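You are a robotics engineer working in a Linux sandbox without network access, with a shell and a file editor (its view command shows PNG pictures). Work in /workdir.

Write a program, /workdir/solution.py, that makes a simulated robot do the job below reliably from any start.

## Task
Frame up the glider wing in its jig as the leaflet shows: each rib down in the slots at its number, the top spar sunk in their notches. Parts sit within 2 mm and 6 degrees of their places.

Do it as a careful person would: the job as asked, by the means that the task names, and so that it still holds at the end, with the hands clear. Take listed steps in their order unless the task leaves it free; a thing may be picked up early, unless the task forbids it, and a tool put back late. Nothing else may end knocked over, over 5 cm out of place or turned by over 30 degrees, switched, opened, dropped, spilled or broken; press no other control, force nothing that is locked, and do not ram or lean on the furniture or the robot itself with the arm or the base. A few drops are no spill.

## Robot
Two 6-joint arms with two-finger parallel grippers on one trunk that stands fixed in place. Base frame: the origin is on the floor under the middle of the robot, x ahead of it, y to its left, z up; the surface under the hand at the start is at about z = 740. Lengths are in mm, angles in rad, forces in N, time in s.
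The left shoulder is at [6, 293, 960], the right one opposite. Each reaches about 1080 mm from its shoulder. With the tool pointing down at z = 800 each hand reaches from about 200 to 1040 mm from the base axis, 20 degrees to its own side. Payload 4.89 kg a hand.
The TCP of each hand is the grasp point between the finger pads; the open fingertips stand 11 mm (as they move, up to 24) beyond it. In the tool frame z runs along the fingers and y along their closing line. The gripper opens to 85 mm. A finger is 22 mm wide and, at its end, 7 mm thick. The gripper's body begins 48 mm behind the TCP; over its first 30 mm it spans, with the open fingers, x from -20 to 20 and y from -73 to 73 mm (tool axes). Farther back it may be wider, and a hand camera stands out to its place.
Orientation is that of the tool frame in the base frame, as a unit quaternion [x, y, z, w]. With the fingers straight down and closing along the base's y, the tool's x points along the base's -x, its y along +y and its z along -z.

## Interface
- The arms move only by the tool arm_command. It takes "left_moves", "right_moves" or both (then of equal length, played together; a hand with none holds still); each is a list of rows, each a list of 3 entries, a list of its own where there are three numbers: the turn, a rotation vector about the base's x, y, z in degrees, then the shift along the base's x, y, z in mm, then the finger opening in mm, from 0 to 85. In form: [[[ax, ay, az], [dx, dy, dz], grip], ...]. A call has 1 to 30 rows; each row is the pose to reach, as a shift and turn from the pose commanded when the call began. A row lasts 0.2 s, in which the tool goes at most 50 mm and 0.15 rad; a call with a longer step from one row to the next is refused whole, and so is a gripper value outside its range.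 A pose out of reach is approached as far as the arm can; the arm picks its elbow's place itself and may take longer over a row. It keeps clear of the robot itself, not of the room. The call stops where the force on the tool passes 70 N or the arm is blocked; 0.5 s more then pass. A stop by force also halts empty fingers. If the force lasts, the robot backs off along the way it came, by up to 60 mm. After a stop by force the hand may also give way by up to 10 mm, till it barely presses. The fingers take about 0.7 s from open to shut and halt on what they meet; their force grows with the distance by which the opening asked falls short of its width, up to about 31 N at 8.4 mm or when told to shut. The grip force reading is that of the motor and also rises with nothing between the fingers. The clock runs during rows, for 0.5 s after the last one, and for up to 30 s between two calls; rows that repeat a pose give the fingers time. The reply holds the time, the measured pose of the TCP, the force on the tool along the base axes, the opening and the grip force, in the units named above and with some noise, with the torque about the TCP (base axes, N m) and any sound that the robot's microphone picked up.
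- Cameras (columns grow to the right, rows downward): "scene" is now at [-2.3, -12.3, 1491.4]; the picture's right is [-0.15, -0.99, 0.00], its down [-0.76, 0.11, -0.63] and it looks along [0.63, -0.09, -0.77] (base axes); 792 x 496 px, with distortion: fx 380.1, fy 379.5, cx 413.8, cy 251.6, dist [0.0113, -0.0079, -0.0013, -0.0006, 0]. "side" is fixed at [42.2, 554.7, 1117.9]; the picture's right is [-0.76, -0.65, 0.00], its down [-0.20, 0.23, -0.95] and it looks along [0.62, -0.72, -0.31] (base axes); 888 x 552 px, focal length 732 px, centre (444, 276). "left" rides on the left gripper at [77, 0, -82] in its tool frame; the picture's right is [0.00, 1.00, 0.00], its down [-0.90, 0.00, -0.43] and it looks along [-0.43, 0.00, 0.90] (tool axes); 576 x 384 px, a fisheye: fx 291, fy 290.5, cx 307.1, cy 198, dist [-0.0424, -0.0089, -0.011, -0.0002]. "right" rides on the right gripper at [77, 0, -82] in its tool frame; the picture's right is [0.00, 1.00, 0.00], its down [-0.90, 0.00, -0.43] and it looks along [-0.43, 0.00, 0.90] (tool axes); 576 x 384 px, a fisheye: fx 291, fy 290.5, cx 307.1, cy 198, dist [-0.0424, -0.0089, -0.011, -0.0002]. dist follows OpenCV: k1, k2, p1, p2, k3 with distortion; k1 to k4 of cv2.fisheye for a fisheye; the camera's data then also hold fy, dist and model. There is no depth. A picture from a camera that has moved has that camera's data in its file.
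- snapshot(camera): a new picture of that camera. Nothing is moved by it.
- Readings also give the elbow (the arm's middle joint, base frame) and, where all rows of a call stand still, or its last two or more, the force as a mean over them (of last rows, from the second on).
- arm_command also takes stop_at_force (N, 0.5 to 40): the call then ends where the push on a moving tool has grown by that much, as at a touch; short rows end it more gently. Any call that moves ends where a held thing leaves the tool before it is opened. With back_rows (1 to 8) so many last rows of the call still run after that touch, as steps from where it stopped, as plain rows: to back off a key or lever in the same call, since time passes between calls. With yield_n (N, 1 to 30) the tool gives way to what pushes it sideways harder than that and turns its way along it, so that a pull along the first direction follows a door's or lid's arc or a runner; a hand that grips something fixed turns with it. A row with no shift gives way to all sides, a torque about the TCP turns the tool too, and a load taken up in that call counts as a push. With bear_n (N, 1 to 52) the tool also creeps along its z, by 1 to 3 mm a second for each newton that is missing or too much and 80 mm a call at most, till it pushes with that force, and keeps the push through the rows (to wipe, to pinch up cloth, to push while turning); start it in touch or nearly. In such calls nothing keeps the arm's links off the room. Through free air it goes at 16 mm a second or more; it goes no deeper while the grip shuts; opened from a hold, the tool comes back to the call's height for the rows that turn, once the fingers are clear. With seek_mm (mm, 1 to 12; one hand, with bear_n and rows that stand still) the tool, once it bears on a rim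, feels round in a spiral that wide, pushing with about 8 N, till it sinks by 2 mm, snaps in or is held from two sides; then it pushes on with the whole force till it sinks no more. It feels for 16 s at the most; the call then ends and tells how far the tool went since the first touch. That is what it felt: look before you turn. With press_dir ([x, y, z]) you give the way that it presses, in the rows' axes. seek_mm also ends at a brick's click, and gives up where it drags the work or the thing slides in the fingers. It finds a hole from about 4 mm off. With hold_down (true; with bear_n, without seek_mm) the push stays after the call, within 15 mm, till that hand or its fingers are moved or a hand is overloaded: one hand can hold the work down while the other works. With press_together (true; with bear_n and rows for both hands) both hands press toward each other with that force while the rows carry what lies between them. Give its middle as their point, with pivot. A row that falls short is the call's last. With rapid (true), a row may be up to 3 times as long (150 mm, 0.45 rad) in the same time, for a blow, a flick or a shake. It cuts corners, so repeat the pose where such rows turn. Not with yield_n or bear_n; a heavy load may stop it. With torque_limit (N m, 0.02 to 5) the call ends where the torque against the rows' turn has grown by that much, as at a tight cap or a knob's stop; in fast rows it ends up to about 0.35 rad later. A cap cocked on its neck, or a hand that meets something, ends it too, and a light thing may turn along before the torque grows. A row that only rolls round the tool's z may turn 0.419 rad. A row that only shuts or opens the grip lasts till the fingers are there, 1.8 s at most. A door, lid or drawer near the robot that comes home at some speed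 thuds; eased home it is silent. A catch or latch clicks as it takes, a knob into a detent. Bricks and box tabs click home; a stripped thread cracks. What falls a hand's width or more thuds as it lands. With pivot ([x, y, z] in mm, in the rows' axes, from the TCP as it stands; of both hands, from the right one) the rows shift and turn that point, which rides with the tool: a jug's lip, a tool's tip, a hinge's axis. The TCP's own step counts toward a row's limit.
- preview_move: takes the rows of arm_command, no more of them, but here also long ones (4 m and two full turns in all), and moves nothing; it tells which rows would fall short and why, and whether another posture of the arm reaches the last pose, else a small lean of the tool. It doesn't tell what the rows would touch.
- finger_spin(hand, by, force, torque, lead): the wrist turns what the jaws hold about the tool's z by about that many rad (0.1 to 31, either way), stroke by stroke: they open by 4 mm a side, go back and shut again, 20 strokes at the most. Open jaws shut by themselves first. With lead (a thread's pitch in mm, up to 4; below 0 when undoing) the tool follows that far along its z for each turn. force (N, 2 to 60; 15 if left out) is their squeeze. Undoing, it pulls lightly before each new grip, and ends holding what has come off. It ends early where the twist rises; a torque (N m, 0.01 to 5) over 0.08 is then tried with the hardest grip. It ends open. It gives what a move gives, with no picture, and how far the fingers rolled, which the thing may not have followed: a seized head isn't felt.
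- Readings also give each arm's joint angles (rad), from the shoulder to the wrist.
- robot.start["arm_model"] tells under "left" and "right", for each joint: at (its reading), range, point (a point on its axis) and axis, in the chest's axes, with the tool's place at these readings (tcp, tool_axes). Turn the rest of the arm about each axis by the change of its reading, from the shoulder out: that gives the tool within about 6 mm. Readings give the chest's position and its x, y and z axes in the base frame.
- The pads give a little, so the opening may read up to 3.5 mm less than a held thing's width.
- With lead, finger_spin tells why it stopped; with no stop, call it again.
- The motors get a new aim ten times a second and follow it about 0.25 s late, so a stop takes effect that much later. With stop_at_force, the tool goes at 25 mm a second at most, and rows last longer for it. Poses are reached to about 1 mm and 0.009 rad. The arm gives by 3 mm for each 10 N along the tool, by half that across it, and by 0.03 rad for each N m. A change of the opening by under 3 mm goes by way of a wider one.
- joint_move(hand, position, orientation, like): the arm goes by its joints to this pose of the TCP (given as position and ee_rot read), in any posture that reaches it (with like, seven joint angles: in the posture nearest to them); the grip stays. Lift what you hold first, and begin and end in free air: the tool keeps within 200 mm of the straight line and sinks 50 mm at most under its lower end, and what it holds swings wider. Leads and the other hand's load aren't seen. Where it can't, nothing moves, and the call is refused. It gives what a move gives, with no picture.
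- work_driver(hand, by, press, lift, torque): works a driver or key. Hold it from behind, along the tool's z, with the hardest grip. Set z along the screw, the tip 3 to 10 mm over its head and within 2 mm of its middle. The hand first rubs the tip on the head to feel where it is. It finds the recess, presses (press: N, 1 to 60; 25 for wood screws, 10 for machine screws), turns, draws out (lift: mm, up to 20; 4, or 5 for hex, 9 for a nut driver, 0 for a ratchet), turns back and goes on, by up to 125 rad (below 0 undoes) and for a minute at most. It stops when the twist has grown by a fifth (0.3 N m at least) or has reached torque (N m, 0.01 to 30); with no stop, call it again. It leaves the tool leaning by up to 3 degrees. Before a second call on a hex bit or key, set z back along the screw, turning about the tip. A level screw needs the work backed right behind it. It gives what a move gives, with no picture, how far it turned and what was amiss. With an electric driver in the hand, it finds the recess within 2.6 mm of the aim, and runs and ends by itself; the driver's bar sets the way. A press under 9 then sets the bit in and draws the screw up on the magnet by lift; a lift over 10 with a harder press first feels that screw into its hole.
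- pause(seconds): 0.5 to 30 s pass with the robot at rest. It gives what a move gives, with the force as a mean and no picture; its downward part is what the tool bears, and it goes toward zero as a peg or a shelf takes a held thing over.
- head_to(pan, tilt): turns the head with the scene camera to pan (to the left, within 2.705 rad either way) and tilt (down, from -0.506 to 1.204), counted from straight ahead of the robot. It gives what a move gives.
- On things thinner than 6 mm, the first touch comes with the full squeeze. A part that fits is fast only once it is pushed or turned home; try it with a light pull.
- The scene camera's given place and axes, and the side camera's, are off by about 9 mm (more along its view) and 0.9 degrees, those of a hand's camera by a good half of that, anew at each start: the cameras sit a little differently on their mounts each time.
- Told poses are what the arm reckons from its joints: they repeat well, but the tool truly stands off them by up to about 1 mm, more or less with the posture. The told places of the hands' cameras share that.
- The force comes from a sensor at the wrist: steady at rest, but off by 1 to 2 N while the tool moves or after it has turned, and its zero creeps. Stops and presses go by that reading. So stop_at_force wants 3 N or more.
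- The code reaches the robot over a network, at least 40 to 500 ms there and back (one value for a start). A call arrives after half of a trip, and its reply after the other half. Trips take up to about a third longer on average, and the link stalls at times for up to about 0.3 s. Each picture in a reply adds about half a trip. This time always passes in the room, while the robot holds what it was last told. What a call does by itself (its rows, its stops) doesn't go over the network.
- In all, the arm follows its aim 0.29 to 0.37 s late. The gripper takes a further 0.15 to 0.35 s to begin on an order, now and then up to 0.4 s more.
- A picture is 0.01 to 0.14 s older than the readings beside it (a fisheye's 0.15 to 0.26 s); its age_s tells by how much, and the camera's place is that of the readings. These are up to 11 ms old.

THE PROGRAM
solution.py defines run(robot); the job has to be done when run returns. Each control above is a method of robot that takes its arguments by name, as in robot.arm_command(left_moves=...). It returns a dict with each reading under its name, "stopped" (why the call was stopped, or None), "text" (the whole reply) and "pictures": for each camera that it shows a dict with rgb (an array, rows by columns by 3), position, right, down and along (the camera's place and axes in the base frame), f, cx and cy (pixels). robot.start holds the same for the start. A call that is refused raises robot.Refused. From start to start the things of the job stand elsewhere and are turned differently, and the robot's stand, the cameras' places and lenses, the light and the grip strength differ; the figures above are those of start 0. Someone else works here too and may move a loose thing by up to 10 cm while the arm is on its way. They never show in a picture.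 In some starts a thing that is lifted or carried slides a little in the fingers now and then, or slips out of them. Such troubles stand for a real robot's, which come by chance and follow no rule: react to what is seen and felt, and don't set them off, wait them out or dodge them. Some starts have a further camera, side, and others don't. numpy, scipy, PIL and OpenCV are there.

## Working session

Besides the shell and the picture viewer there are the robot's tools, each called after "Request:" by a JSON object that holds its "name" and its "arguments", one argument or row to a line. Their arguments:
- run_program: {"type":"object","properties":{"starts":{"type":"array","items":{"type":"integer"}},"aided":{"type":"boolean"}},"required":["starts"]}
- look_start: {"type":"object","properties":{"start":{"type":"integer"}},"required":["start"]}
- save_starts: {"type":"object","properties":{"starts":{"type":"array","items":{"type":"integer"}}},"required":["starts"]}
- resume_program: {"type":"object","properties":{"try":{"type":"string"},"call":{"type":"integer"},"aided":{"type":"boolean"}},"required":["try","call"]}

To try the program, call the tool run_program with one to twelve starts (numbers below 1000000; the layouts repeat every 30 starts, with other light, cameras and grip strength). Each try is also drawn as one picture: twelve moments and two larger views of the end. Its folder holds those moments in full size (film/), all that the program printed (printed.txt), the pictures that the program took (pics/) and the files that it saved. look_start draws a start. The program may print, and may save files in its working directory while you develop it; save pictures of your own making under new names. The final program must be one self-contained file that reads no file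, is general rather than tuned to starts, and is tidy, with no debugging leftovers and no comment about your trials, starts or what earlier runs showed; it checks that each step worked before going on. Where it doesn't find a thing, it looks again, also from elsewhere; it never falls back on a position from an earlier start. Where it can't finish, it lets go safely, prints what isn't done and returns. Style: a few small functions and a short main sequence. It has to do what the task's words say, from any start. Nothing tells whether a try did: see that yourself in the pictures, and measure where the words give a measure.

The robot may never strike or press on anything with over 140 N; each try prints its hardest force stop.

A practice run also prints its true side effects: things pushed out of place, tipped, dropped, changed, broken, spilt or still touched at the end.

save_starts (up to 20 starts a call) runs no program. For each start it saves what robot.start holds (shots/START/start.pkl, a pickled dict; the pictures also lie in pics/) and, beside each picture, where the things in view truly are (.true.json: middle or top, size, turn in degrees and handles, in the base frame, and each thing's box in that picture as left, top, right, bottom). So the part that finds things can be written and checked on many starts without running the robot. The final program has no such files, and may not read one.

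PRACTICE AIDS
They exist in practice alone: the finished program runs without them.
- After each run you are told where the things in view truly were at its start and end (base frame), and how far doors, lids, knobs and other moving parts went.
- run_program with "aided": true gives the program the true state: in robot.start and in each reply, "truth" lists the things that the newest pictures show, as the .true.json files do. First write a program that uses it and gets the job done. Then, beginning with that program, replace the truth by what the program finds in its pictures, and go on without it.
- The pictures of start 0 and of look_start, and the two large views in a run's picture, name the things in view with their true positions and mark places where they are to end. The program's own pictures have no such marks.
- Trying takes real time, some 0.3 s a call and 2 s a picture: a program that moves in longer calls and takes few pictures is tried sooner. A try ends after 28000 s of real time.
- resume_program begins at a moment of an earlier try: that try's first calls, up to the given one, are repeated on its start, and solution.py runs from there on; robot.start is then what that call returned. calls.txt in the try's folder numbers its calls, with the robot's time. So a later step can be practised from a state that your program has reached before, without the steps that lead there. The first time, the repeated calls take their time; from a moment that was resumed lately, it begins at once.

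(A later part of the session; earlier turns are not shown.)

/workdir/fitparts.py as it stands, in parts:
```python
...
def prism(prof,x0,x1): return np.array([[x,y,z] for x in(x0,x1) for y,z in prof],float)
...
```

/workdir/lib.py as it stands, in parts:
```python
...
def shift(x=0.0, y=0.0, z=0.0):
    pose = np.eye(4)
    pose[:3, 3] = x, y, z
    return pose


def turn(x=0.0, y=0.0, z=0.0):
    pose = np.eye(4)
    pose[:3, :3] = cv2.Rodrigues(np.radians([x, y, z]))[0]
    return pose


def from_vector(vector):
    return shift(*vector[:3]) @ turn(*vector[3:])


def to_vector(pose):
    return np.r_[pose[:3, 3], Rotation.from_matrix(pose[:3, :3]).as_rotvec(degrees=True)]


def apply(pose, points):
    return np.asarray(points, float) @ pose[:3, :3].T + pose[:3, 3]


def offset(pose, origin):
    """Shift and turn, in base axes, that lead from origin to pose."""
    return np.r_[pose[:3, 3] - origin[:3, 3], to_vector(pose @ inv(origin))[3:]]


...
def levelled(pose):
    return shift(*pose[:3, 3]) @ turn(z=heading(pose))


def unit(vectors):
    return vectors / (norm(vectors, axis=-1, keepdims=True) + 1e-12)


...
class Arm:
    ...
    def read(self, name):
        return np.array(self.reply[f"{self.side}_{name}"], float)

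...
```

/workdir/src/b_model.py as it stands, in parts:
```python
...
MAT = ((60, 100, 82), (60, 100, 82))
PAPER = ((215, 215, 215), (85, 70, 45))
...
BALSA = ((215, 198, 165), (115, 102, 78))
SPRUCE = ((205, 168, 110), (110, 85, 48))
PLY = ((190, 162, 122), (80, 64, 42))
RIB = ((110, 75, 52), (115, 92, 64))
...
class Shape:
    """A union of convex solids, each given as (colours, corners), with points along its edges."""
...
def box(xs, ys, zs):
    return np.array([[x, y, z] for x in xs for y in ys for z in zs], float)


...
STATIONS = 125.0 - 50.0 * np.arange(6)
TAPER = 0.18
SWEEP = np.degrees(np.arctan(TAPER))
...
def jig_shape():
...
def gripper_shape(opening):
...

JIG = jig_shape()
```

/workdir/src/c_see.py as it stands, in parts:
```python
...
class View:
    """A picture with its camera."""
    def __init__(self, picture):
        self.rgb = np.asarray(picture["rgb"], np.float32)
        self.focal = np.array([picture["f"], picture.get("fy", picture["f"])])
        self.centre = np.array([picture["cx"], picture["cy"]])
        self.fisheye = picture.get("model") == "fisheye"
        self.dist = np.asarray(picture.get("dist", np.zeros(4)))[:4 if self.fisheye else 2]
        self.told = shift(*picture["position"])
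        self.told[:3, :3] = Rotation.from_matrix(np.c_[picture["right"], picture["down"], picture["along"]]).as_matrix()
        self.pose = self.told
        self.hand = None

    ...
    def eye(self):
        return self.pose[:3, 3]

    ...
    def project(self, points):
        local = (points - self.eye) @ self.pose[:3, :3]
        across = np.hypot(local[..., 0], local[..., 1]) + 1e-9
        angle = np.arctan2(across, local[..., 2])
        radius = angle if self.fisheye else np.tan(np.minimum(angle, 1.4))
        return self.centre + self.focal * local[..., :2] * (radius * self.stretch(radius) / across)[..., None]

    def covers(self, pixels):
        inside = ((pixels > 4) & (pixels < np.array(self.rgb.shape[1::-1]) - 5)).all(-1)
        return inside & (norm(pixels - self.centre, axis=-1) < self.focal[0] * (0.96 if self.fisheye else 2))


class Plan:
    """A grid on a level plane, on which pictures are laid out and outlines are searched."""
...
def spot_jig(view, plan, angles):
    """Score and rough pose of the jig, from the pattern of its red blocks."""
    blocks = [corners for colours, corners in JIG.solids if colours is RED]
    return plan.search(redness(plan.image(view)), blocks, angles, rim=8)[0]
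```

View /workdir/pics/a.png

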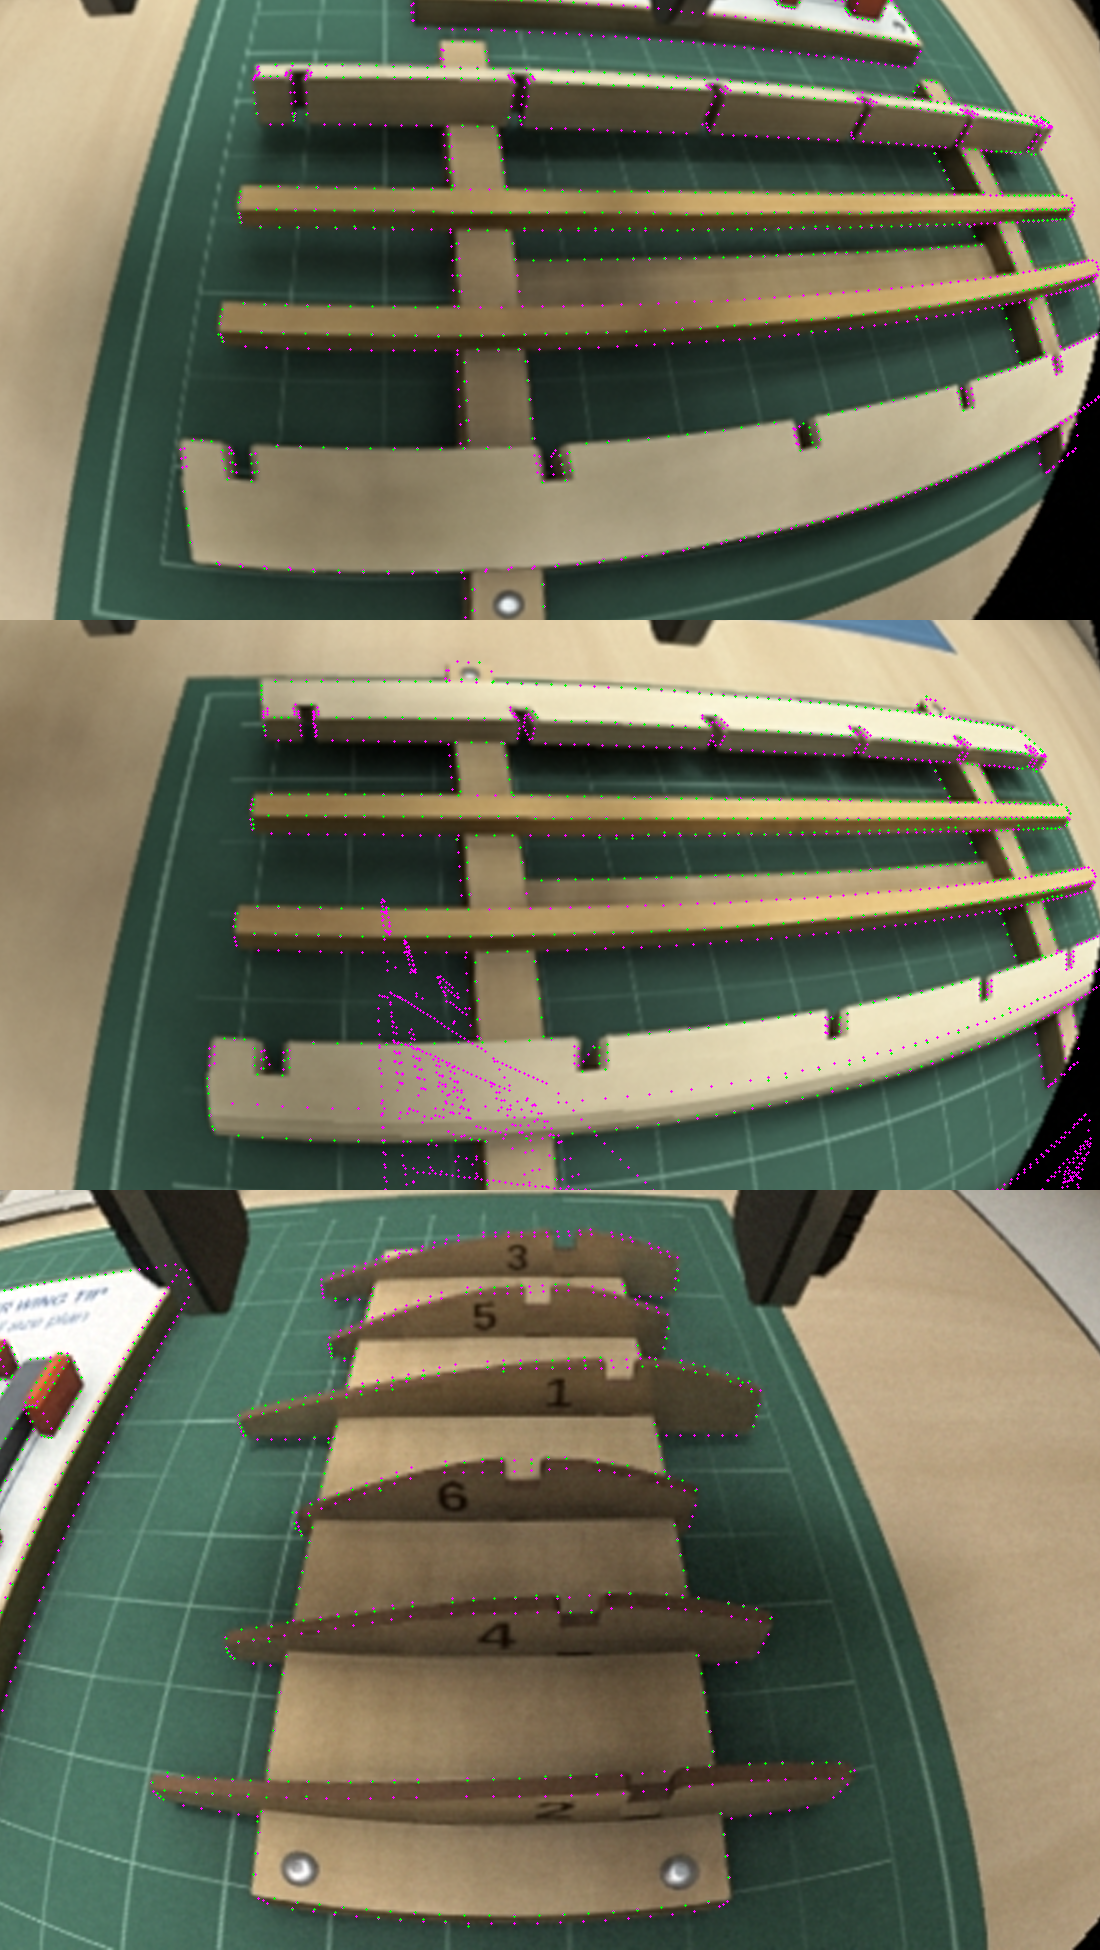

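```bash
cd /workdir; python3 - <<'E'
s=open('src/b_model.py').read()
s=s.replace('''JIG = jig_shape()
''','''def prism(profile, xs):
    return np.array([[x, y, z] for x in xs for y, z in profile], float)


def slotted_strip(body, slot_end, slot_mouth):
    """Solids of a strip along x; its profile is given as (y, z) points."""
    (y0, z0), (y1, z1) = slot_end, slot_mouth
    solids = [prism([*body, slot_end, (y0, 0)], (-135, 135))]
    for high, low in zip([135, *(STATIONS - 1.7)], [*(STATIONS + 1.7), -135]):
        solids.append(np.r_[prism([(y0, 0), (y1, 0), (y1, z1 - 1), (y0, z0 - 1)], (low, high)),
                            prism([slot_end, slot_mouth], (low + 1, high - 1))])
    return solids


def leading_edge_shape():
    nose = [(-5.6, 0), (-6.5, 4), (-5.1, 7), (-2.6, 10.1)]
    return Shape([(BALSA, corners) for corners in slotted_strip(nose, (1.7, 12.4), (6.6, 14.6))])


def trailing_edge_shape():
    solids = slotted_strip([(10, 0), (10, 2)], (-4.2, 6), (-10.1, 7.4))
    return Shape([(BALSA, apply(turn(z=SWEEP), c - np.outer(c[:, 0], [0, TAPER, 0]))) for c in solids])


NOSE_X = -35.6


def rib_shape(length):
    tail = NOSE_X + length
    back = [(3.5 + (tail - 3.5) * share, z) for share, z in ((0, 21), (1 / 3, 18.5), (2 / 3, 13), (1, 6.2))]
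    outlines = ([(NOSE_X, 0), (NOSE_X, 12.6), (-24, 17.7), (-12, 20.5), (-3.5, 21), (-3.5, 0)],
                [(-3.5, 6.3), (-3.5, 15), (3.5, 15), (3.5, 6.3)], [(3.5, 0), *back, (tail, 0)])
    return Shape([(RIB, prism(outline, (-1.5, 1.5))[:, [1, 0, 2]]) for outline in outlines], spacing=2.0)


JIG = jig_shape()
RESTS = Shape([(PLY, box((x - 6, x + 6), (-72, 72), (-12, 0))) for x in (-85, 85)]
              + [(PLY, box((-79, 79), (-8, 8), (-12, -9)))])
RACK = Shape([(PLY, box((-98, 98), (-38, 38), (-10, 0)))])
RACK_SLOTS = [shift(x, 0, -6) for x in np.arange(-80, 81, 32)]
LEAFLET = Shape([((PAPER[0], PAPER[0]), apply(turn(y=27), box((0, 2), (-210, 210), (0, 297))))], spacing=6)
SPAR = Shape([(SPRUCE, box((-135, 135), (-3, 3), (0, 6)))])


class Part:
    """A piece of the wing: x runs along it, y across its width, z up from its underside."""

    def __init__(self, name, shape, width, home):
        self.name, self.shape, self.width, self.home = name, shape, width, home
        self.is_rib = name.startswith("rib")
        self.middle = (shape.corners.min(0) + shape.corners.max(0)) / 2
        self.pose = None


def wing_parts():
    """The parts in the leaflet's order."""
    ribs = [Part(f"rib {k + 1}", rib_shape(129 - 9 * k), 3, shift(0, y)) for k, y in enumerate(STATIONS)]
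    return [Part("leading edge", leading_edge_shape(), 13, shift(-37.5) @ turn(z=-90)),
            Part("bottom spar", SPAR, 6, turn(z=-90)),
            Part("trailing edge", trailing_edge_shape(), 19.7, shift(75.5) @ turn(z=-90 - SWEEP)),
            *ribs, Part("top spar", SPAR, 6, shift(z=15) @ turn(z=-90))]
''')
open('src/b_model.py','w').write(s)
s=open('src/c_see.py').read()
s=s.replace('''        self.focal = np''','''        self.light = 255 * (self.rgb / 255) ** 1.4
        self.focal = np''')
s=s.replace('''    def covers(''','''    def scene(self, things):
        """The things together with the camera's own gripper."""
        return [*things, (self.hand[0], self.pose @ self.hand[1])]

    def covers(''')
open('src/c_see.py','w').write(s)
E
cat > src/c_zfit.py <<'E'
# ---------------------------------------------------------------- fitting models to pictures

def entry(planes, eye, rays):
    """Where rays enter a convex solid (inf for a miss), and through which face."""
    slope = planes[:, :3] @ rays.T + 1e-12
    depth = -(planes[:, :3] @ eye + planes[:, 3])[:, None] / slope
    fronts = np.where(slope < 0, depth, 0)
    near = fronts.max(0)
    return np.where(near < np.where(slope > 0, depth, np.inf).min(0), near, np.inf), fronts.argmax(0)


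def cast(things, eye, rays):
    """Depth and expected colour along each ray; the colour is nan where no thing is met."""
    depth, colour = np.full(len(rays), 1e4), np.full((len(rays), 3), np.nan)
    for shape, pose in things:
        origin, local = apply(inv(pose), eye), rays @ pose[:3, :3]
        near = np.flatnonzero(entry(shape.bounds, origin, local)[0] < depth)
        for ((top, side), _), planes in zip(shape.solids, shape.planes if len(near) else []):
            reach, face = entry(planes, origin, local[near])
            hit = reach < depth[near]
            upward = np.clip(1.3 * planes[face[hit], :3] @ pose[2, :3], 0, 1)[:, None]
            depth[near[hit]], colour[near[hit]] = reach[hit], upward * top + (1 - upward) * side
    return depth, colour


class Outline:
    """The edge points of a shape that a view should show, with the colour step expected across each."""

    def __init__(self, view, shape, pose, others, margin=1.8):
        points, tangents = apply(pose, shape.points), shape.tangents @ pose[:3, :3].T
        rays, scene = unit(points - view.eye), view.scene([(shape, pose), *others])
        index = np.flatnonzero(view.covers(view.project(points)) & (np.abs((rays * tangents).sum(1)) < 0.93))
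        index = index[cast(scene, view.eye, rays[index])[0] > norm(points[index] - view.eye, axis=1) - 0.3]
        across = unit(np.cross(rays[index], tangents[index])) / view.focal[0]
        probes = rays[index] + np.array([-margin, -0.2, 0.2, margin])[:, None, None] * across
        depth, colour = cast(scene, view.eye, probes.reshape(-1, 3))
        depth, colour = depth.reshape(4, -1), colour.reshape(4, -1, 3)
        steps = norm(np.diff(np.where(np.isnan(colour), MAT[0], colour), axis=0), axis=2)
        steps = np.maximum(steps, 36.0 * (np.abs(np.diff(depth, axis=0)) > [[25], [4], [25]]))
        clean = (steps[1] > 35) & (np.maximum(steps[0], steps[2]) < 0.45 * steps[1])
        self.view, self.colours = view, colour[1:3, clean]
        self.points, self.tangents = shape.points[index[clean]], shape.tangents[index[clean]]

    def profiles(self, pose, offsets):
        """Strength of the picture's edges across each point, and how well their colour steps agree."""
        pixels = self.view.project(apply(pose, self.points))
        along = unit(self.view.project(apply(pose, self.points + 0.1 * self.tangents)) - pixels)
        normals = along[:, ::-1] * [-1, 1]
        grid = pixels[:, None] + offsets[:, None] * normals[:, None]
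        light = sum(cv2.remap(self.view.light, np.float32(grid + k * along[:, None]), None, cv2.INTER_CUBIC)
                    for k in (-0.6, 0.6)) / 2
        slope = ndimage.gaussian_filter1d(light, 2.5, axis=1, order=1) * 4
        seen = 255 * (np.maximum(light, 0) / 255) ** (1 / 1.4)
        colours = np.where(np.isnan(self.colours), seen[:, [0, -1]].transpose(1, 0, 2), self.colours)
        step = colours[1] - colours[0]
        step /= np.maximum(norm(step, axis=1, keepdims=True), 80)
        agreement = np.clip(1.2 - norm(step, axis=1)[:, None] + (unit(slope) * step[:, None]).sum(2), 0, 1)
        return pixels, normals, norm(slope, axis=2), agreement

    def match(self, pose, reach):
        """Find each point's edge within reach pixels of where the pose puts it."""
        offsets = np.arange(-reach - 2, reach + 2.01, 0.25)
        pixels, self.normals, strength, agreement = self.profiles(pose, offsets)
        peaks = (strength >= ndimage.maximum_filter1d(strength, 3, axis=1)) & (np.abs(offsets) <= reach)
        merit = peaks * strength * agreement
        best, rows = (merit * np.exp(-0.5 * (offsets / reach) ** 2)).argmax(1), np.arange(len(pixels))
        before, peak, after = (strength[rows, best + k] for k in (-1, 0, 1))
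        exact = offsets[best] + np.clip(0.125 * (before - after) / np.minimum(before - 2 * peak + after, -1e-6), -1, 1)
        self.found = pixels + exact[:, None] * self.normals
        self.trust = np.clip((merit[rows, best] - 2) / 5, 0, 1)

    def misses(self, pose):
        return ((self.view.project(apply(pose, self.points)) - self.found) * self.normals).sum(1)


def outlines(views, shape, pose, others, margin=1.8):
    made = [Outline(view, shape, pose, others, margin) for view in views]
    return [outline for outline in made if len(outline.points)]


def solve(misses, trust, start, spread, tolerance):
    """Robust least squares for a change that is expected to be zero within its spread."""
    change = np.array(start, float)
    base = misses(change)
    slopes = np.array([misses(change + 0.01 * axis) - base for axis in np.eye(len(change))]).T / 0.01
    prior = np.diag(1 / np.square(spread))
    for _ in range(8):
        miss = base + slopes @ (change - start)
        weighted = slopes.T * trust / (1 + (miss / tolerance) ** 2)
        change -= np.linalg.solve(weighted @ slopes + prior, weighted @ miss + prior @ change)
    return change


LOOSE = (10, 10, 10, 10, 10, 10)


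def fit(views, shape, guess, others=(), reaches=(5, 3, 2, 1.5), spread=LOOSE):
    """The pose near the guess at which the shape's edges lie on those in the views."""
    change = np.zeros(6)
    for reach in reaches:
        pose = guess @ from_vector(change)
        seen = outlines(views, shape, pose, others, 1.8 if reach < 4 else 0.6)
        for outline in seen:
            outline.match(pose, reach)
        if seen:
            change = solve(lambda c: np.concatenate([o.misses(guess @ from_vector(c)) for o in seen]),
                           np.concatenate([o.trust for o in seen]), change, spread, reach / 4)
    return guess @ from_vector(change)


def support(views, shape, pose, others=()):
    """The share of the edges that should show and do, counting the short cross edges for half."""
    seen = outlines(views, shape, pose, others)
    for outline in seen:
        outline.match(pose, 2.5)
    if sum(len(outline.points) for outline in seen) < 12:
        return 0.0
    hits = np.concatenate([o.trust * np.exp(-o.misses(pose) ** 2) for o in seen])
    lengthwise = np.concatenate([np.abs(o.tangents[:, 0]) > 0.8 for o in seen])
    return np.mean([(hits[group].sum() + 4 * hits.mean() ** 2) / (group.sum() + 4) for group in (lengthwise, ~lengthwise)])


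def camera_in_jig(view, jig, others=(), reaches=(5, 3, 2, 1.5)):
    """The camera's pose in the jig's frame, from the picture; None if the jig's edges do not fit."""
    seen_at = fit([view], JIG, jig, others, reaches, (5, 5, 5, 1, 1, 2))
    return inv(seen_at) @ view.pose if support([view], JIG, seen_at, others) > 0.45 else None


def hand_eye(told, in_jig):
    """The camera's mounting error and the jig's pose that reconcile told and seen camera poses."""
    rough = levelled(told[0] @ inv(in_jig[0]))

    def misses(x):
        gaps = [to_vector(inv(rough @ from_vector(x[6:]) @ seen) @ pose @ from_vector(x[:6]))
                for pose, seen in zip(told, in_jig)]
        return np.r_[(np.array(gaps) * [1, 1, 1, 4, 4, 4]).ravel(), 0.03 * x[:3]]

    x = least_squares(misses, np.zeros(12), loss="soft_l1").x
    return from_vector(x[:6]), rough @ from_vector(x[6:])


E
cat > off.py <<'E'
import os,pickle,time,glob,sys
os.system('cat src/[a-y]_*.py > lib.py')
from lib import *
np.set_printoptions(suppress=True,precision=2,linewidth=170)
def load(d):
    log=pickle.load(open(d+'/log.pkl','rb')); V=[]; last=log[0][2]; truth={}
    for n,(name,kw,r) in enumerate(log):
        if 'right_position' in r: last=r
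        if name=='snapshot' and kw['camera'] in('left','right'):
            s=kw['camera']; v=View(r['pictures'][s]); v.side=s; v.n=n; v.width=last[s+'_gripper_width']; v.truth=r.get('truth',[])
            v.tool=shift(*last[s+'_position'])@turn(*Rotation.from_quat(last[s+'_ee_rot']).as_rotvec(degrees=True)); V.append(v); setE(v,np.eye(4))
    return log,V
MOUNT=shift(77,0,-82); MOUNT[:3,:3]=Rotation.from_matrix(np.c_[[0,1,0],[-.903,0,-.4293],[-.4293,0,.903]]).as_matrix()
def setE(v,E): v.pose=v.told@E; v.hand=gripper_shape(round(v.width)),inv(MOUNT@E)
def overlay(v,items,others=(),sc=2,gam=0.8):
    a=cv2.resize(np.uint8(255*(v.rgb[...,::-1]/255)**gam),None,fx=sc,fy=sc,interpolation=cv2.INTER_CUBIC)
    for k,(sh,p) in enumerate(items):
        for o in outlines([v],sh,p,[*others,*items[:k],*items[k+1:]]):
            o.match(p,2.5); h=o.trust*np.exp(-o.misses(p)**2)
            for u,g in zip(v.project(apply(p,o.points)),h): cv2.circle(a,tuple(int(round(x)) for x in (u+0.5)*sc-0.5),1,(0,255,0) if g>0.5 else (255,0,255),-1)
    return np.ascontiguousarray(a[::-1,::-1])
def sheet(ims,cols,f='pics/a.png'):
    ims=list(ims)
    while len(ims)%cols: ims.append(ims[0]*0)
    cv2.imwrite(f,np.vstack([np.hstack(ims[i:i+cols]) for i in range(0,len(ims),cols)]))
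E
cat > t2.py <<'E'
from off import *
out={}
for d in sorted(glob.glob('runs/007_*')):
    log,V=load(d); t=time.time()
    sc,J=spot_jig(View(log[2][2]['pictures']['scene']),Plan((650,0,760),450,750,3),range(-9,10,3))
    told=[];seen=[];su=[]
    for v in V:
        sc,J1=spot_jig(v,Plan(J[:3,3],170,210,1.5),[-2,0,2])
        P=fit([v],JIG,J1,(),(8,6,4,3,2,1.5),(5,5,5,1,1,2)); su.append(support([v],JIG,P))
        if su[-1]>0.45: told.append(v.told);seen.append(inv(P)@v.pose)
    E,J=hand_eye(told,seen); out[d]=E,J
    res=np.array([offset(a@E@inv(b),J) for a,b in zip(told,seen)])
    print(d[-2:],np.array(su),to_vector(E),to_vector(J),abs(res).max(0),round(time.time()-t))
m=np.array([to_vector(inv(MOUNT)@inv(v.tool)@v.told) for v in V]);print(m)
pickle.dump(out,open('cal7.pkl','wb'))
for v in V:setE(v,E)
ims=[overlay(v,[(JIG,J)],sc=1.5) for v in (V[0],V[3],V[6],V[7])]
v=V[3];P=apply(v.pose@v.hand[1],v.hand[0].points)
for u in v.project(P): cv2.circle(ims[1],(int(863-u[0]*1.5),int(575-u[1]*1.5)),1,(0,255,255),-1)
sheet(ims,2)
E
export OMP_NUM_THREADS=1; python3 t2.py
```

```text
30 [0.87 0.91 0.9  0.92 0.89 0.91 0.85 0.89] [ 1.72  2.13 -4.11 -0.27 -0.17 -0.09] [593.75 -89.71 762.91   0.06  -0.09  -0.05] [0.48 0.33 0.45 0.12 0.11 0.05] 2
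32 [0.9  0.92 0.9  0.92 0.89 0.91 0.91 0.92] [-3.82  1.21  4.47  0.01 -0.26 -0.05] [592.81 -90.81 762.07  -0.09   0.08  -0.1 ] [0.47 0.44 0.42 0.11 0.18 0.06] 2
37 [0.9  0.9  0.9  0.91 0.89 0.89 0.89 0.89] [-0.21 -6.79  2.94  0.51  0.17 -0.04] [594.11 -90.14 760.54  -0.04   0.01   0.06] [0.46 0.25 0.41 0.12 0.1  0.1 ] 2
38 [0.89 0.9  0.9  0.92 0.91 0.88 0.93 0.9 ] [ 2.6   3.64  2.55  0.22  0.18 -0.23] [594.79 -89.64 762.73  -0.02  -0.16  -0.01] [0.4  0.39 0.42 0.27 0.11 0.07] 2
42 [0.92 0.91 0.88 0.9  0.9  0.9  0.88 0.88] [-4.81  2.86  1.44  0.03  0.27 -0.24] [ 642.94 -139.86  761.7     0.07    0.13   -0.16] [0.66 0.59 0.77 0.24 0.21 0.09] 2
43 [0.86 0.87 0.87 0.86 0.84 0.87 0.88 0.86] [-2.24  5.11  3.35 -0.2   0.22 -0.03] [643.36 -90.25 762.57  -0.01   0.02   0.04] [0.3  0.47 0.53 0.11 0.15 0.07] 2
44 [0.83 0.85 0.83 0.83 0.81 0.86 0.8  0.81] [ 4.69  1.24  1.3   0.56  0.05 -0.01] [592.41 -89.94 762.26   0.     0.08  -0.12] [0.57 0.54 0.37 0.24 0.12 0.08] 2
51 [0.91 0.91 0.89 0.89 0.89 0.89 0.9  0.92] [ 1.1   2.04  3.27  0.26  0.33 -0.34] [ 694.23 -139.3   761.76    0.03   -0.1     0.02] [0.35 0.39 0.35 0.15 0.11 0.08] 2
52 [0.82 0.9  0.89 0.88 0.9  0.9  0.81 0.78] [-3.64  6.27 -1.16 -0.19 -0.25  0.65] [594.88 -89.06 761.19   0.08  -0.08   0.01] [0.45 0.62 0.41 0.2  0.12 0.07] 2
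56 [0.84 0.86 0.84 0.86 0.85 0.89 0.82 0.81] [-4.12  1.13 -9.2   0.62 -0.41  0.61] [593.67 -90.51 763.3   -0.02  -0.06  -0.06] [0.5  0.36 0.43 0.2  0.15 0.11] 2
57 [0.88 0.89 0.89 0.94 0.9  0.9  0.9  0.92] [ 3.63 -0.89  2.26 -0.01  0.05  0.35] [595.11 -89.25 763.73   0.07  -0.11  -0.07] [0.75 0.45 0.41 0.16 0.14 0.11] 2
59 [0.89 0.9  0.9  0.91 0.89 0.93 0.91 0.9 ] [ 2.53  0.2  -2.64  0.18 -0.11  0.1 ] [594.74 -90.36 762.47  -0.03  -0.07   0.02] [0.28 0.33 0.35 0.13 0.15 0.04] 2
[[-0.82 -0.86 -0.87 -0.15  0.01  0.08]
 [-0.62 -0.98 -0.68 -0.14  0.01  0.09]
 [-0.92  0.17 -0.67 -0.2  -0.03  0.13]
 [-0.17  1.25 -0.29  0.    0.04  0.09]
 [ 0.77  0.57 -0.73 -0.   -0.04 -0.01]
 [ 0.59  0.17 -0.86  0.02 -0.17  0.08]
 [ 0.82  0.6  -1.12  0.05  0.02  0.11]
 [-0.1   0.55 -1.02 -0.08 -0.07  0.09]]
```

View /workdir/pics/a.png

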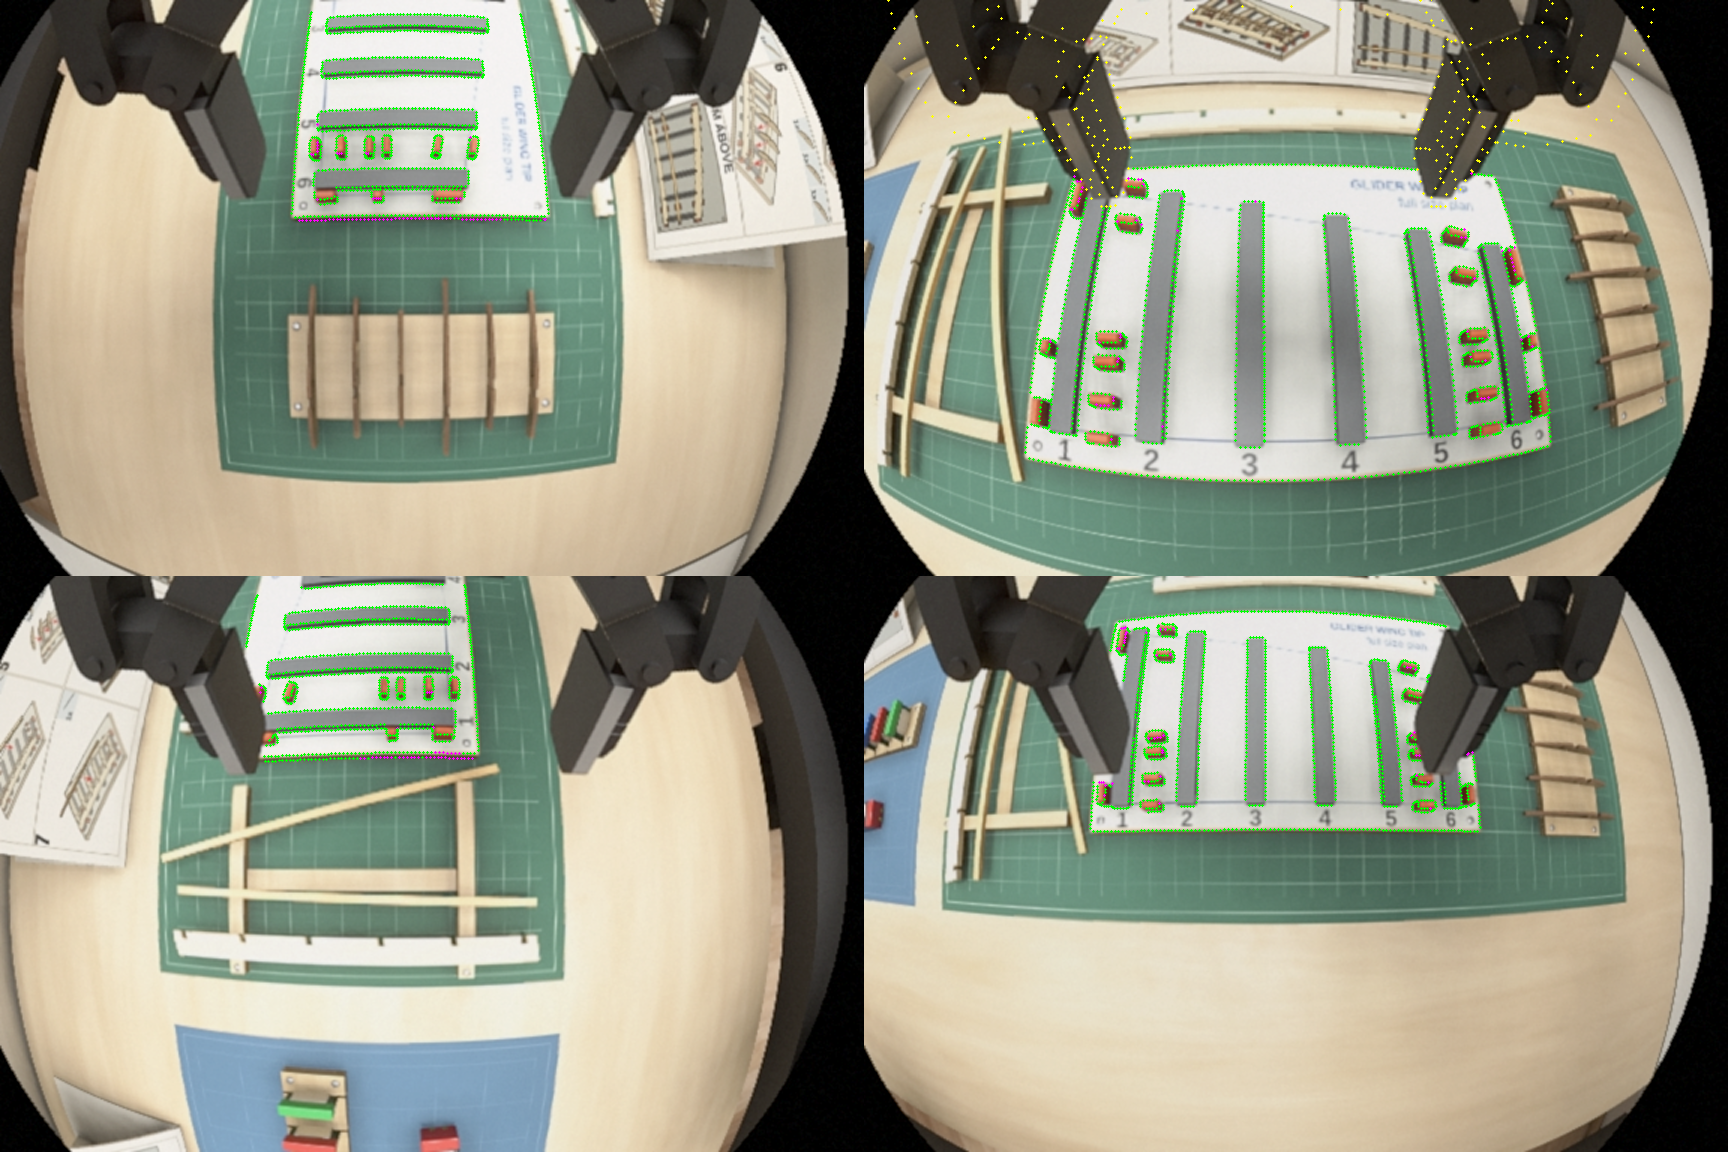

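```bash
cd /workdir && ls && wc -l src/* && cat src/a_geom.py src/b_model.py
```

```text
Cs6.pkl
EL.npy
EL2.npy
ba.py
base.py
cal7.pkl
edge.py
exp.py
fitjig.py
fitparts.py
geo.py
lib.py
mdl.py
mont.py
off.py
pics
r.py
runs
sheet.py
shots
solution.py
src
start0
summ.py
summ.txt
t1.py
t2.py
z.py
   69 src/a_geom.py
  157 src/b_model.py
   85 src/c_see.py
  141 src/c_zfit.py
   67 src/d_arm.py
   22 src/z_dev.py
  541 total
"""Frame up the glider wing: leading edge, bottom spar, trailing edge, ribs 1 to 6, top spar.

The right hand does the work; the left hand's camera watches each part over the jig.
Things are located by fitting the edges of solid models to the hands' pictures.
Poses are 4 x 4 matrices, lengths are in mm and angles in degrees.
"""
from functools import cache

import cv2
import numpy as np
from numpy.linalg import inv, norm
from scipy import ndimage
from scipy.optimize import least_squares
from scipy.spatial import ConvexHull
from scipy.spatial.transform import Rotation

TABLE_Z = 740.0


class Trouble(Exception):
    """A step did not work."""


# ---------------------------------------------------------------- poses

def shift(x=0.0, y=0.0, z=0.0):
    pose = np.eye(4)
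    pose[:3, 3] = x, y, z
    return pose


def turn(x=0.0, y=0.0, z=0.0):
    pose = np.eye(4)
    pose[:3, :3] = cv2.Rodrigues(np.radians([x, y, z]))[0]
    return pose


def from_vector(vector):
    return shift(*vector[:3]) @ turn(*vector[3:])


def to_vector(pose):
    return np.r_[pose[:3, 3], Rotation.from_matrix(pose[:3, :3]).as_rotvec(degrees=True)]


def apply(pose, points):
    return np.asarray(points, float) @ pose[:3, :3].T + pose[:3, 3]


def offset(pose, origin):
    """Shift and turn, in base axes, that lead from origin to pose."""
    return np.r_[pose[:3, 3] - origin[:3, 3], to_vector(pose @ inv(origin))[3:]]


def heading(pose):
    return np.degrees(np.arctan2(pose[1, 0], pose[0, 0]))


def levelled(pose):
    return shift(*pose[:3, 3]) @ turn(z=heading(pose))


def unit(vectors):
    return vectors / (norm(vectors, axis=-1, keepdims=True) + 1e-12)


DOWN = turn(y=180)


# ---------------------------------------------------------------- solid models

# Rough colours of faces that look up and of faces that look sideways.
MAT = ((60, 100, 82), (60, 100, 82))
PAPER = ((215, 215, 215), (85, 70, 45))
SHIM = ((105, 108, 115), (42, 42, 44))
RED = ((195, 88, 58), (95, 38, 22))
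BALSA = ((215, 198, 165), (115, 102, 78))
SPRUCE = ((205, 168, 110), (110, 85, 48))
PLY = ((190, 162, 122), (80, 64, 42))
RIB = ((110, 75, 52), (115, 92, 64))
BLACK = ((35, 35, 35), (30, 30, 30))


class Shape:
    """A union of convex solids, each given as (colours, corners), with points along its edges."""

    def __init__(self, solids, spacing=3.0):
        self.solids = solids
        self.corners = np.concatenate([corners for _, corners in solids])
        hulls = [ConvexHull(corners) for _, corners in solids]
        self.planes = [np.unique(hull.equations.round(5) + 0.0, axis=0) for hull in hulls]
        self.bounds = np.c_[np.r_[np.eye(3), -np.eye(3)], np.r_[-self.corners.max(0), self.corners.min(0)]]
        samples = np.array([sample for hull in hulls for sample in edge_samples(hull, spacing)])
        points, tangents, first, second = samples.transpose(1, 0, 2)
        outer, inner = self.distance(points + 0.05 * (first + second)) > 0, False
        for face, other in ((first, second), (second, first)):
            onward = 0.1 * unit(other - face * (face * other).sum(1, keepdims=True))
            outer &= self.distance(points + onward - 0.05 * face) > 0
            inner |= (self.distance(points + 0.1 * face + onward) < 0) & (self.distance(points + 0.1 * face - onward) > 0)
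        self.points, self.tangents = points[outer | inner], tangents[outer | inner]

    def distance(self, points):
        """A lower bound of each point's distance from the shape, negative inside."""
        return np.min([(planes[:, :3] @ points.T + planes[:, 3:]).max(0) for planes in self.planes], axis=0)


def edge_samples(hull, spacing):
    """Yield point, direction and the two faces' normals along the edges of a convex solid."""
    normals = hull.equations[:, :3]
    for a, neighbours in enumerate(hull.neighbors):
        for b in neighbours:
            if a < b and normals[a] @ normals[b] < 0.99999:
                start, end = hull.points[np.intersect1d(hull.simplices[a], hull.simplices[b])]
                length = norm(end - start)
                count = max(round(length / spacing), min(int(length / 1.7), 4))
                for share in np.arange(1, count + 1) / (count + 1):
                    yield start + share * (end - start), (end - start) / length, normals[a], normals[b]


def box(xs, ys, zs):
    return np.array([[x, y, z] for x in xs for y in ys for z in zs], float)


def red_block(x, y, half_x, half_y, top, angle=0.0):
    corners = np.r_[box((-half_x, half_x), (-half_y, half_y), (-8, top - 1.5)),
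                    box((1.5 - half_x, half_x - 1.5), (1.5 - half_y, half_y - 1.5), (top,))]
    return RED, apply(shift(x, y) @ turn(z=angle), corners)


# The jig's frame: origin in the middle of the spar's bed, x to the trailing edge, y to rib 1.
STATIONS = 125.0 - 50.0 * np.arange(6)
TAPER = 0.18
SWEEP = np.degrees(np.arctan(TAPER))
BED_HEIGHT = 20.0


def jig_shape():
    solids = [(PAPER, box((-64.6, 128.4), (-151.5, 151.5), (-BED_HEIGHT, -8)))]
    solids += [(SHIM, box((-47, 88.5 + TAPER * y), (y - 7, y + 7), (-8, 0))) for y in STATIONS]
    for y in (-100, 100):
        solids += [red_block(x, y, 3, 7, top) for x, top in ((-47.5, 7), (-27.5, 7), (-6.5, 5), (6.5, 5))]
        solids += [red_block(x + TAPER * y, y, 3, 7, 5, -SWEEP) for x in (62, 88.9)]
        solids += [red_block(x, 1.3875 * y, half, 3.25, top)
                   for x, half, top in ((-37.5, 7.5, 7), (0, 4, 5), (75.5 + 0.247 * y, 11, 5))]
    return Shape(solids)


def fingertip(opening):
    """How far the fingertips stand beyond the TCP."""
    return np.sqrt(57.15 ** 2 - (opening / 2 - 4.9) ** 2) - 32.7


@cache
def gripper_shape(opening):
    half, tip = opening / 2, fingertip(opening)
    linkage = [(half + 1, tip - 37), (half + 13, tip - 37), (half + 31, tip - 47), (69, -72), (69, -92), (6, -80)]
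    finger = [box((-11, 11), (half, half + 7.5), (tip - 38, tip)),
              np.r_[box((-8, 8), (half + 7, half + 9), (tip - 5,)), box((-8, 8), (half + 7, half + 14), (tip - 38,))],
              np.array([[x, y, z] for x in (-19.5, 19.5) for y, z in linkage])]
    body = [box((-40, 40), (-42, 42), (-240, -64)), box((40, 105), (-20, 20), (-135, -92))]
    return Shape([(BLACK, corners) for corners in finger + [c * [1, -1, 1] for c in finger] + body], spacing=5)


def prism(profile, xs):
    return np.array([[x, y, z] for x in xs for y, z in profile], float)


def slotted_strip(body, slot_end, slot_mouth):
    """Solids of a strip along x; its profile is given as (y, z) points."""
    (y0, z0), (y1, z1) = slot_end, slot_mouth
    solids = [prism([*body, slot_end, (y0, 0)], (-135, 135))]
    for high, low in zip([135, *(STATIONS - 1.7)], [*(STATIONS + 1.7), -135]):
        solids.append(np.r_[prism([(y0, 0), (y1, 0), (y1, z1 - 1), (y0, z0 - 1)], (low, high)),
                            prism([slot_end, slot_mouth], (low + 1, high - 1))])
    return solids


def leading_edge_shape():
    nose = [(-5.6, 0), (-6.5, 4), (-5.1, 7), (-2.6, 10.1)]
    return Shape([(BALSA, corners) for corners in slotted_strip(nose, (1.7, 12.4), (6.6, 14.6))])


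def trailing_edge_shape():
    solids = slotted_strip([(10, 0), (10, 2)], (-4.2, 6), (-10.1, 7.4))
    return Shape([(BALSA, apply(turn(z=SWEEP), c - np.outer(c[:, 0], [0, TAPER, 0]))) for c in solids])


NOSE_X = -35.6


def rib_shape(length):
    tail = NOSE_X + length
    back = [(3.5 + (tail - 3.5) * share, z) for share, z in ((0, 21), (1 / 3, 18.5), (2 / 3, 13), (1, 6.2))]
    outlines = ([(NOSE_X, 0), (NOSE_X, 12.6), (-24, 17.7), (-12, 20.5), (-3.5, 21), (-3.5, 0)],
                [(-3.5, 6.3), (-3.5, 15), (3.5, 15), (3.5, 6.3)], [(3.5, 0), *back, (tail, 0)])
    return Shape([(RIB, prism(outline, (-1.5, 1.5))[:, [1, 0, 2]]) for outline in outlines], spacing=2.0)


JIG = jig_shape()
RESTS = Shape([(PLY, box((x - 6, x + 6), (-72, 72), (-12, 0))) for x in (-85, 85)]
              + [(PLY, box((-79, 79), (-8, 8), (-12, -9)))])
RACK = Shape([(PLY, box((-98, 98), (-38, 38), (-10, 0)))])
RACK_SLOTS = [shift(x, 0, -6) for x in np.arange(-80, 81, 32)]
LEAFLET = Shape([((PAPER[0], PAPER[0]), apply(turn(y=27), box((0, 2), (-210, 210), (0, 297))))], spacing=6)
SPAR = Shape([(SPRUCE, box((-135, 135), (-3, 3), (0, 6)))])


class Part:
    """A piece of the wing: x runs along it, y across its width, z up from its underside."""

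    def __init__(self, name, shape, width, home):
        self.name, self.shape, self.width, self.home = name, shape, width, home
        self.is_rib = name.startswith("rib")
        self.middle = (shape.corners.min(0) + shape.corners.max(0)) / 2
        self.pose = None


def wing_parts():
    """The parts in the leaflet's order."""
    ribs = [Part(f"rib {k + 1}", rib_shape(129 - 9 * k), 3, shift(0, y)) for k, y in enumerate(STATIONS)]
    return [Part("leading edge", leading_edge_shape(), 13, shift(-37.5) @ turn(z=-90)),
            Part("bottom spar", SPAR, 6, turn(z=-90)),
            Part("trailing edge", trailing_edge_shape(), 19.7, shift(75.5) @ turn(z=-90 - SWEEP)),
            *ribs, Part("top spar", SPAR, 6, shift(z=15) @ turn(z=-90))]
```

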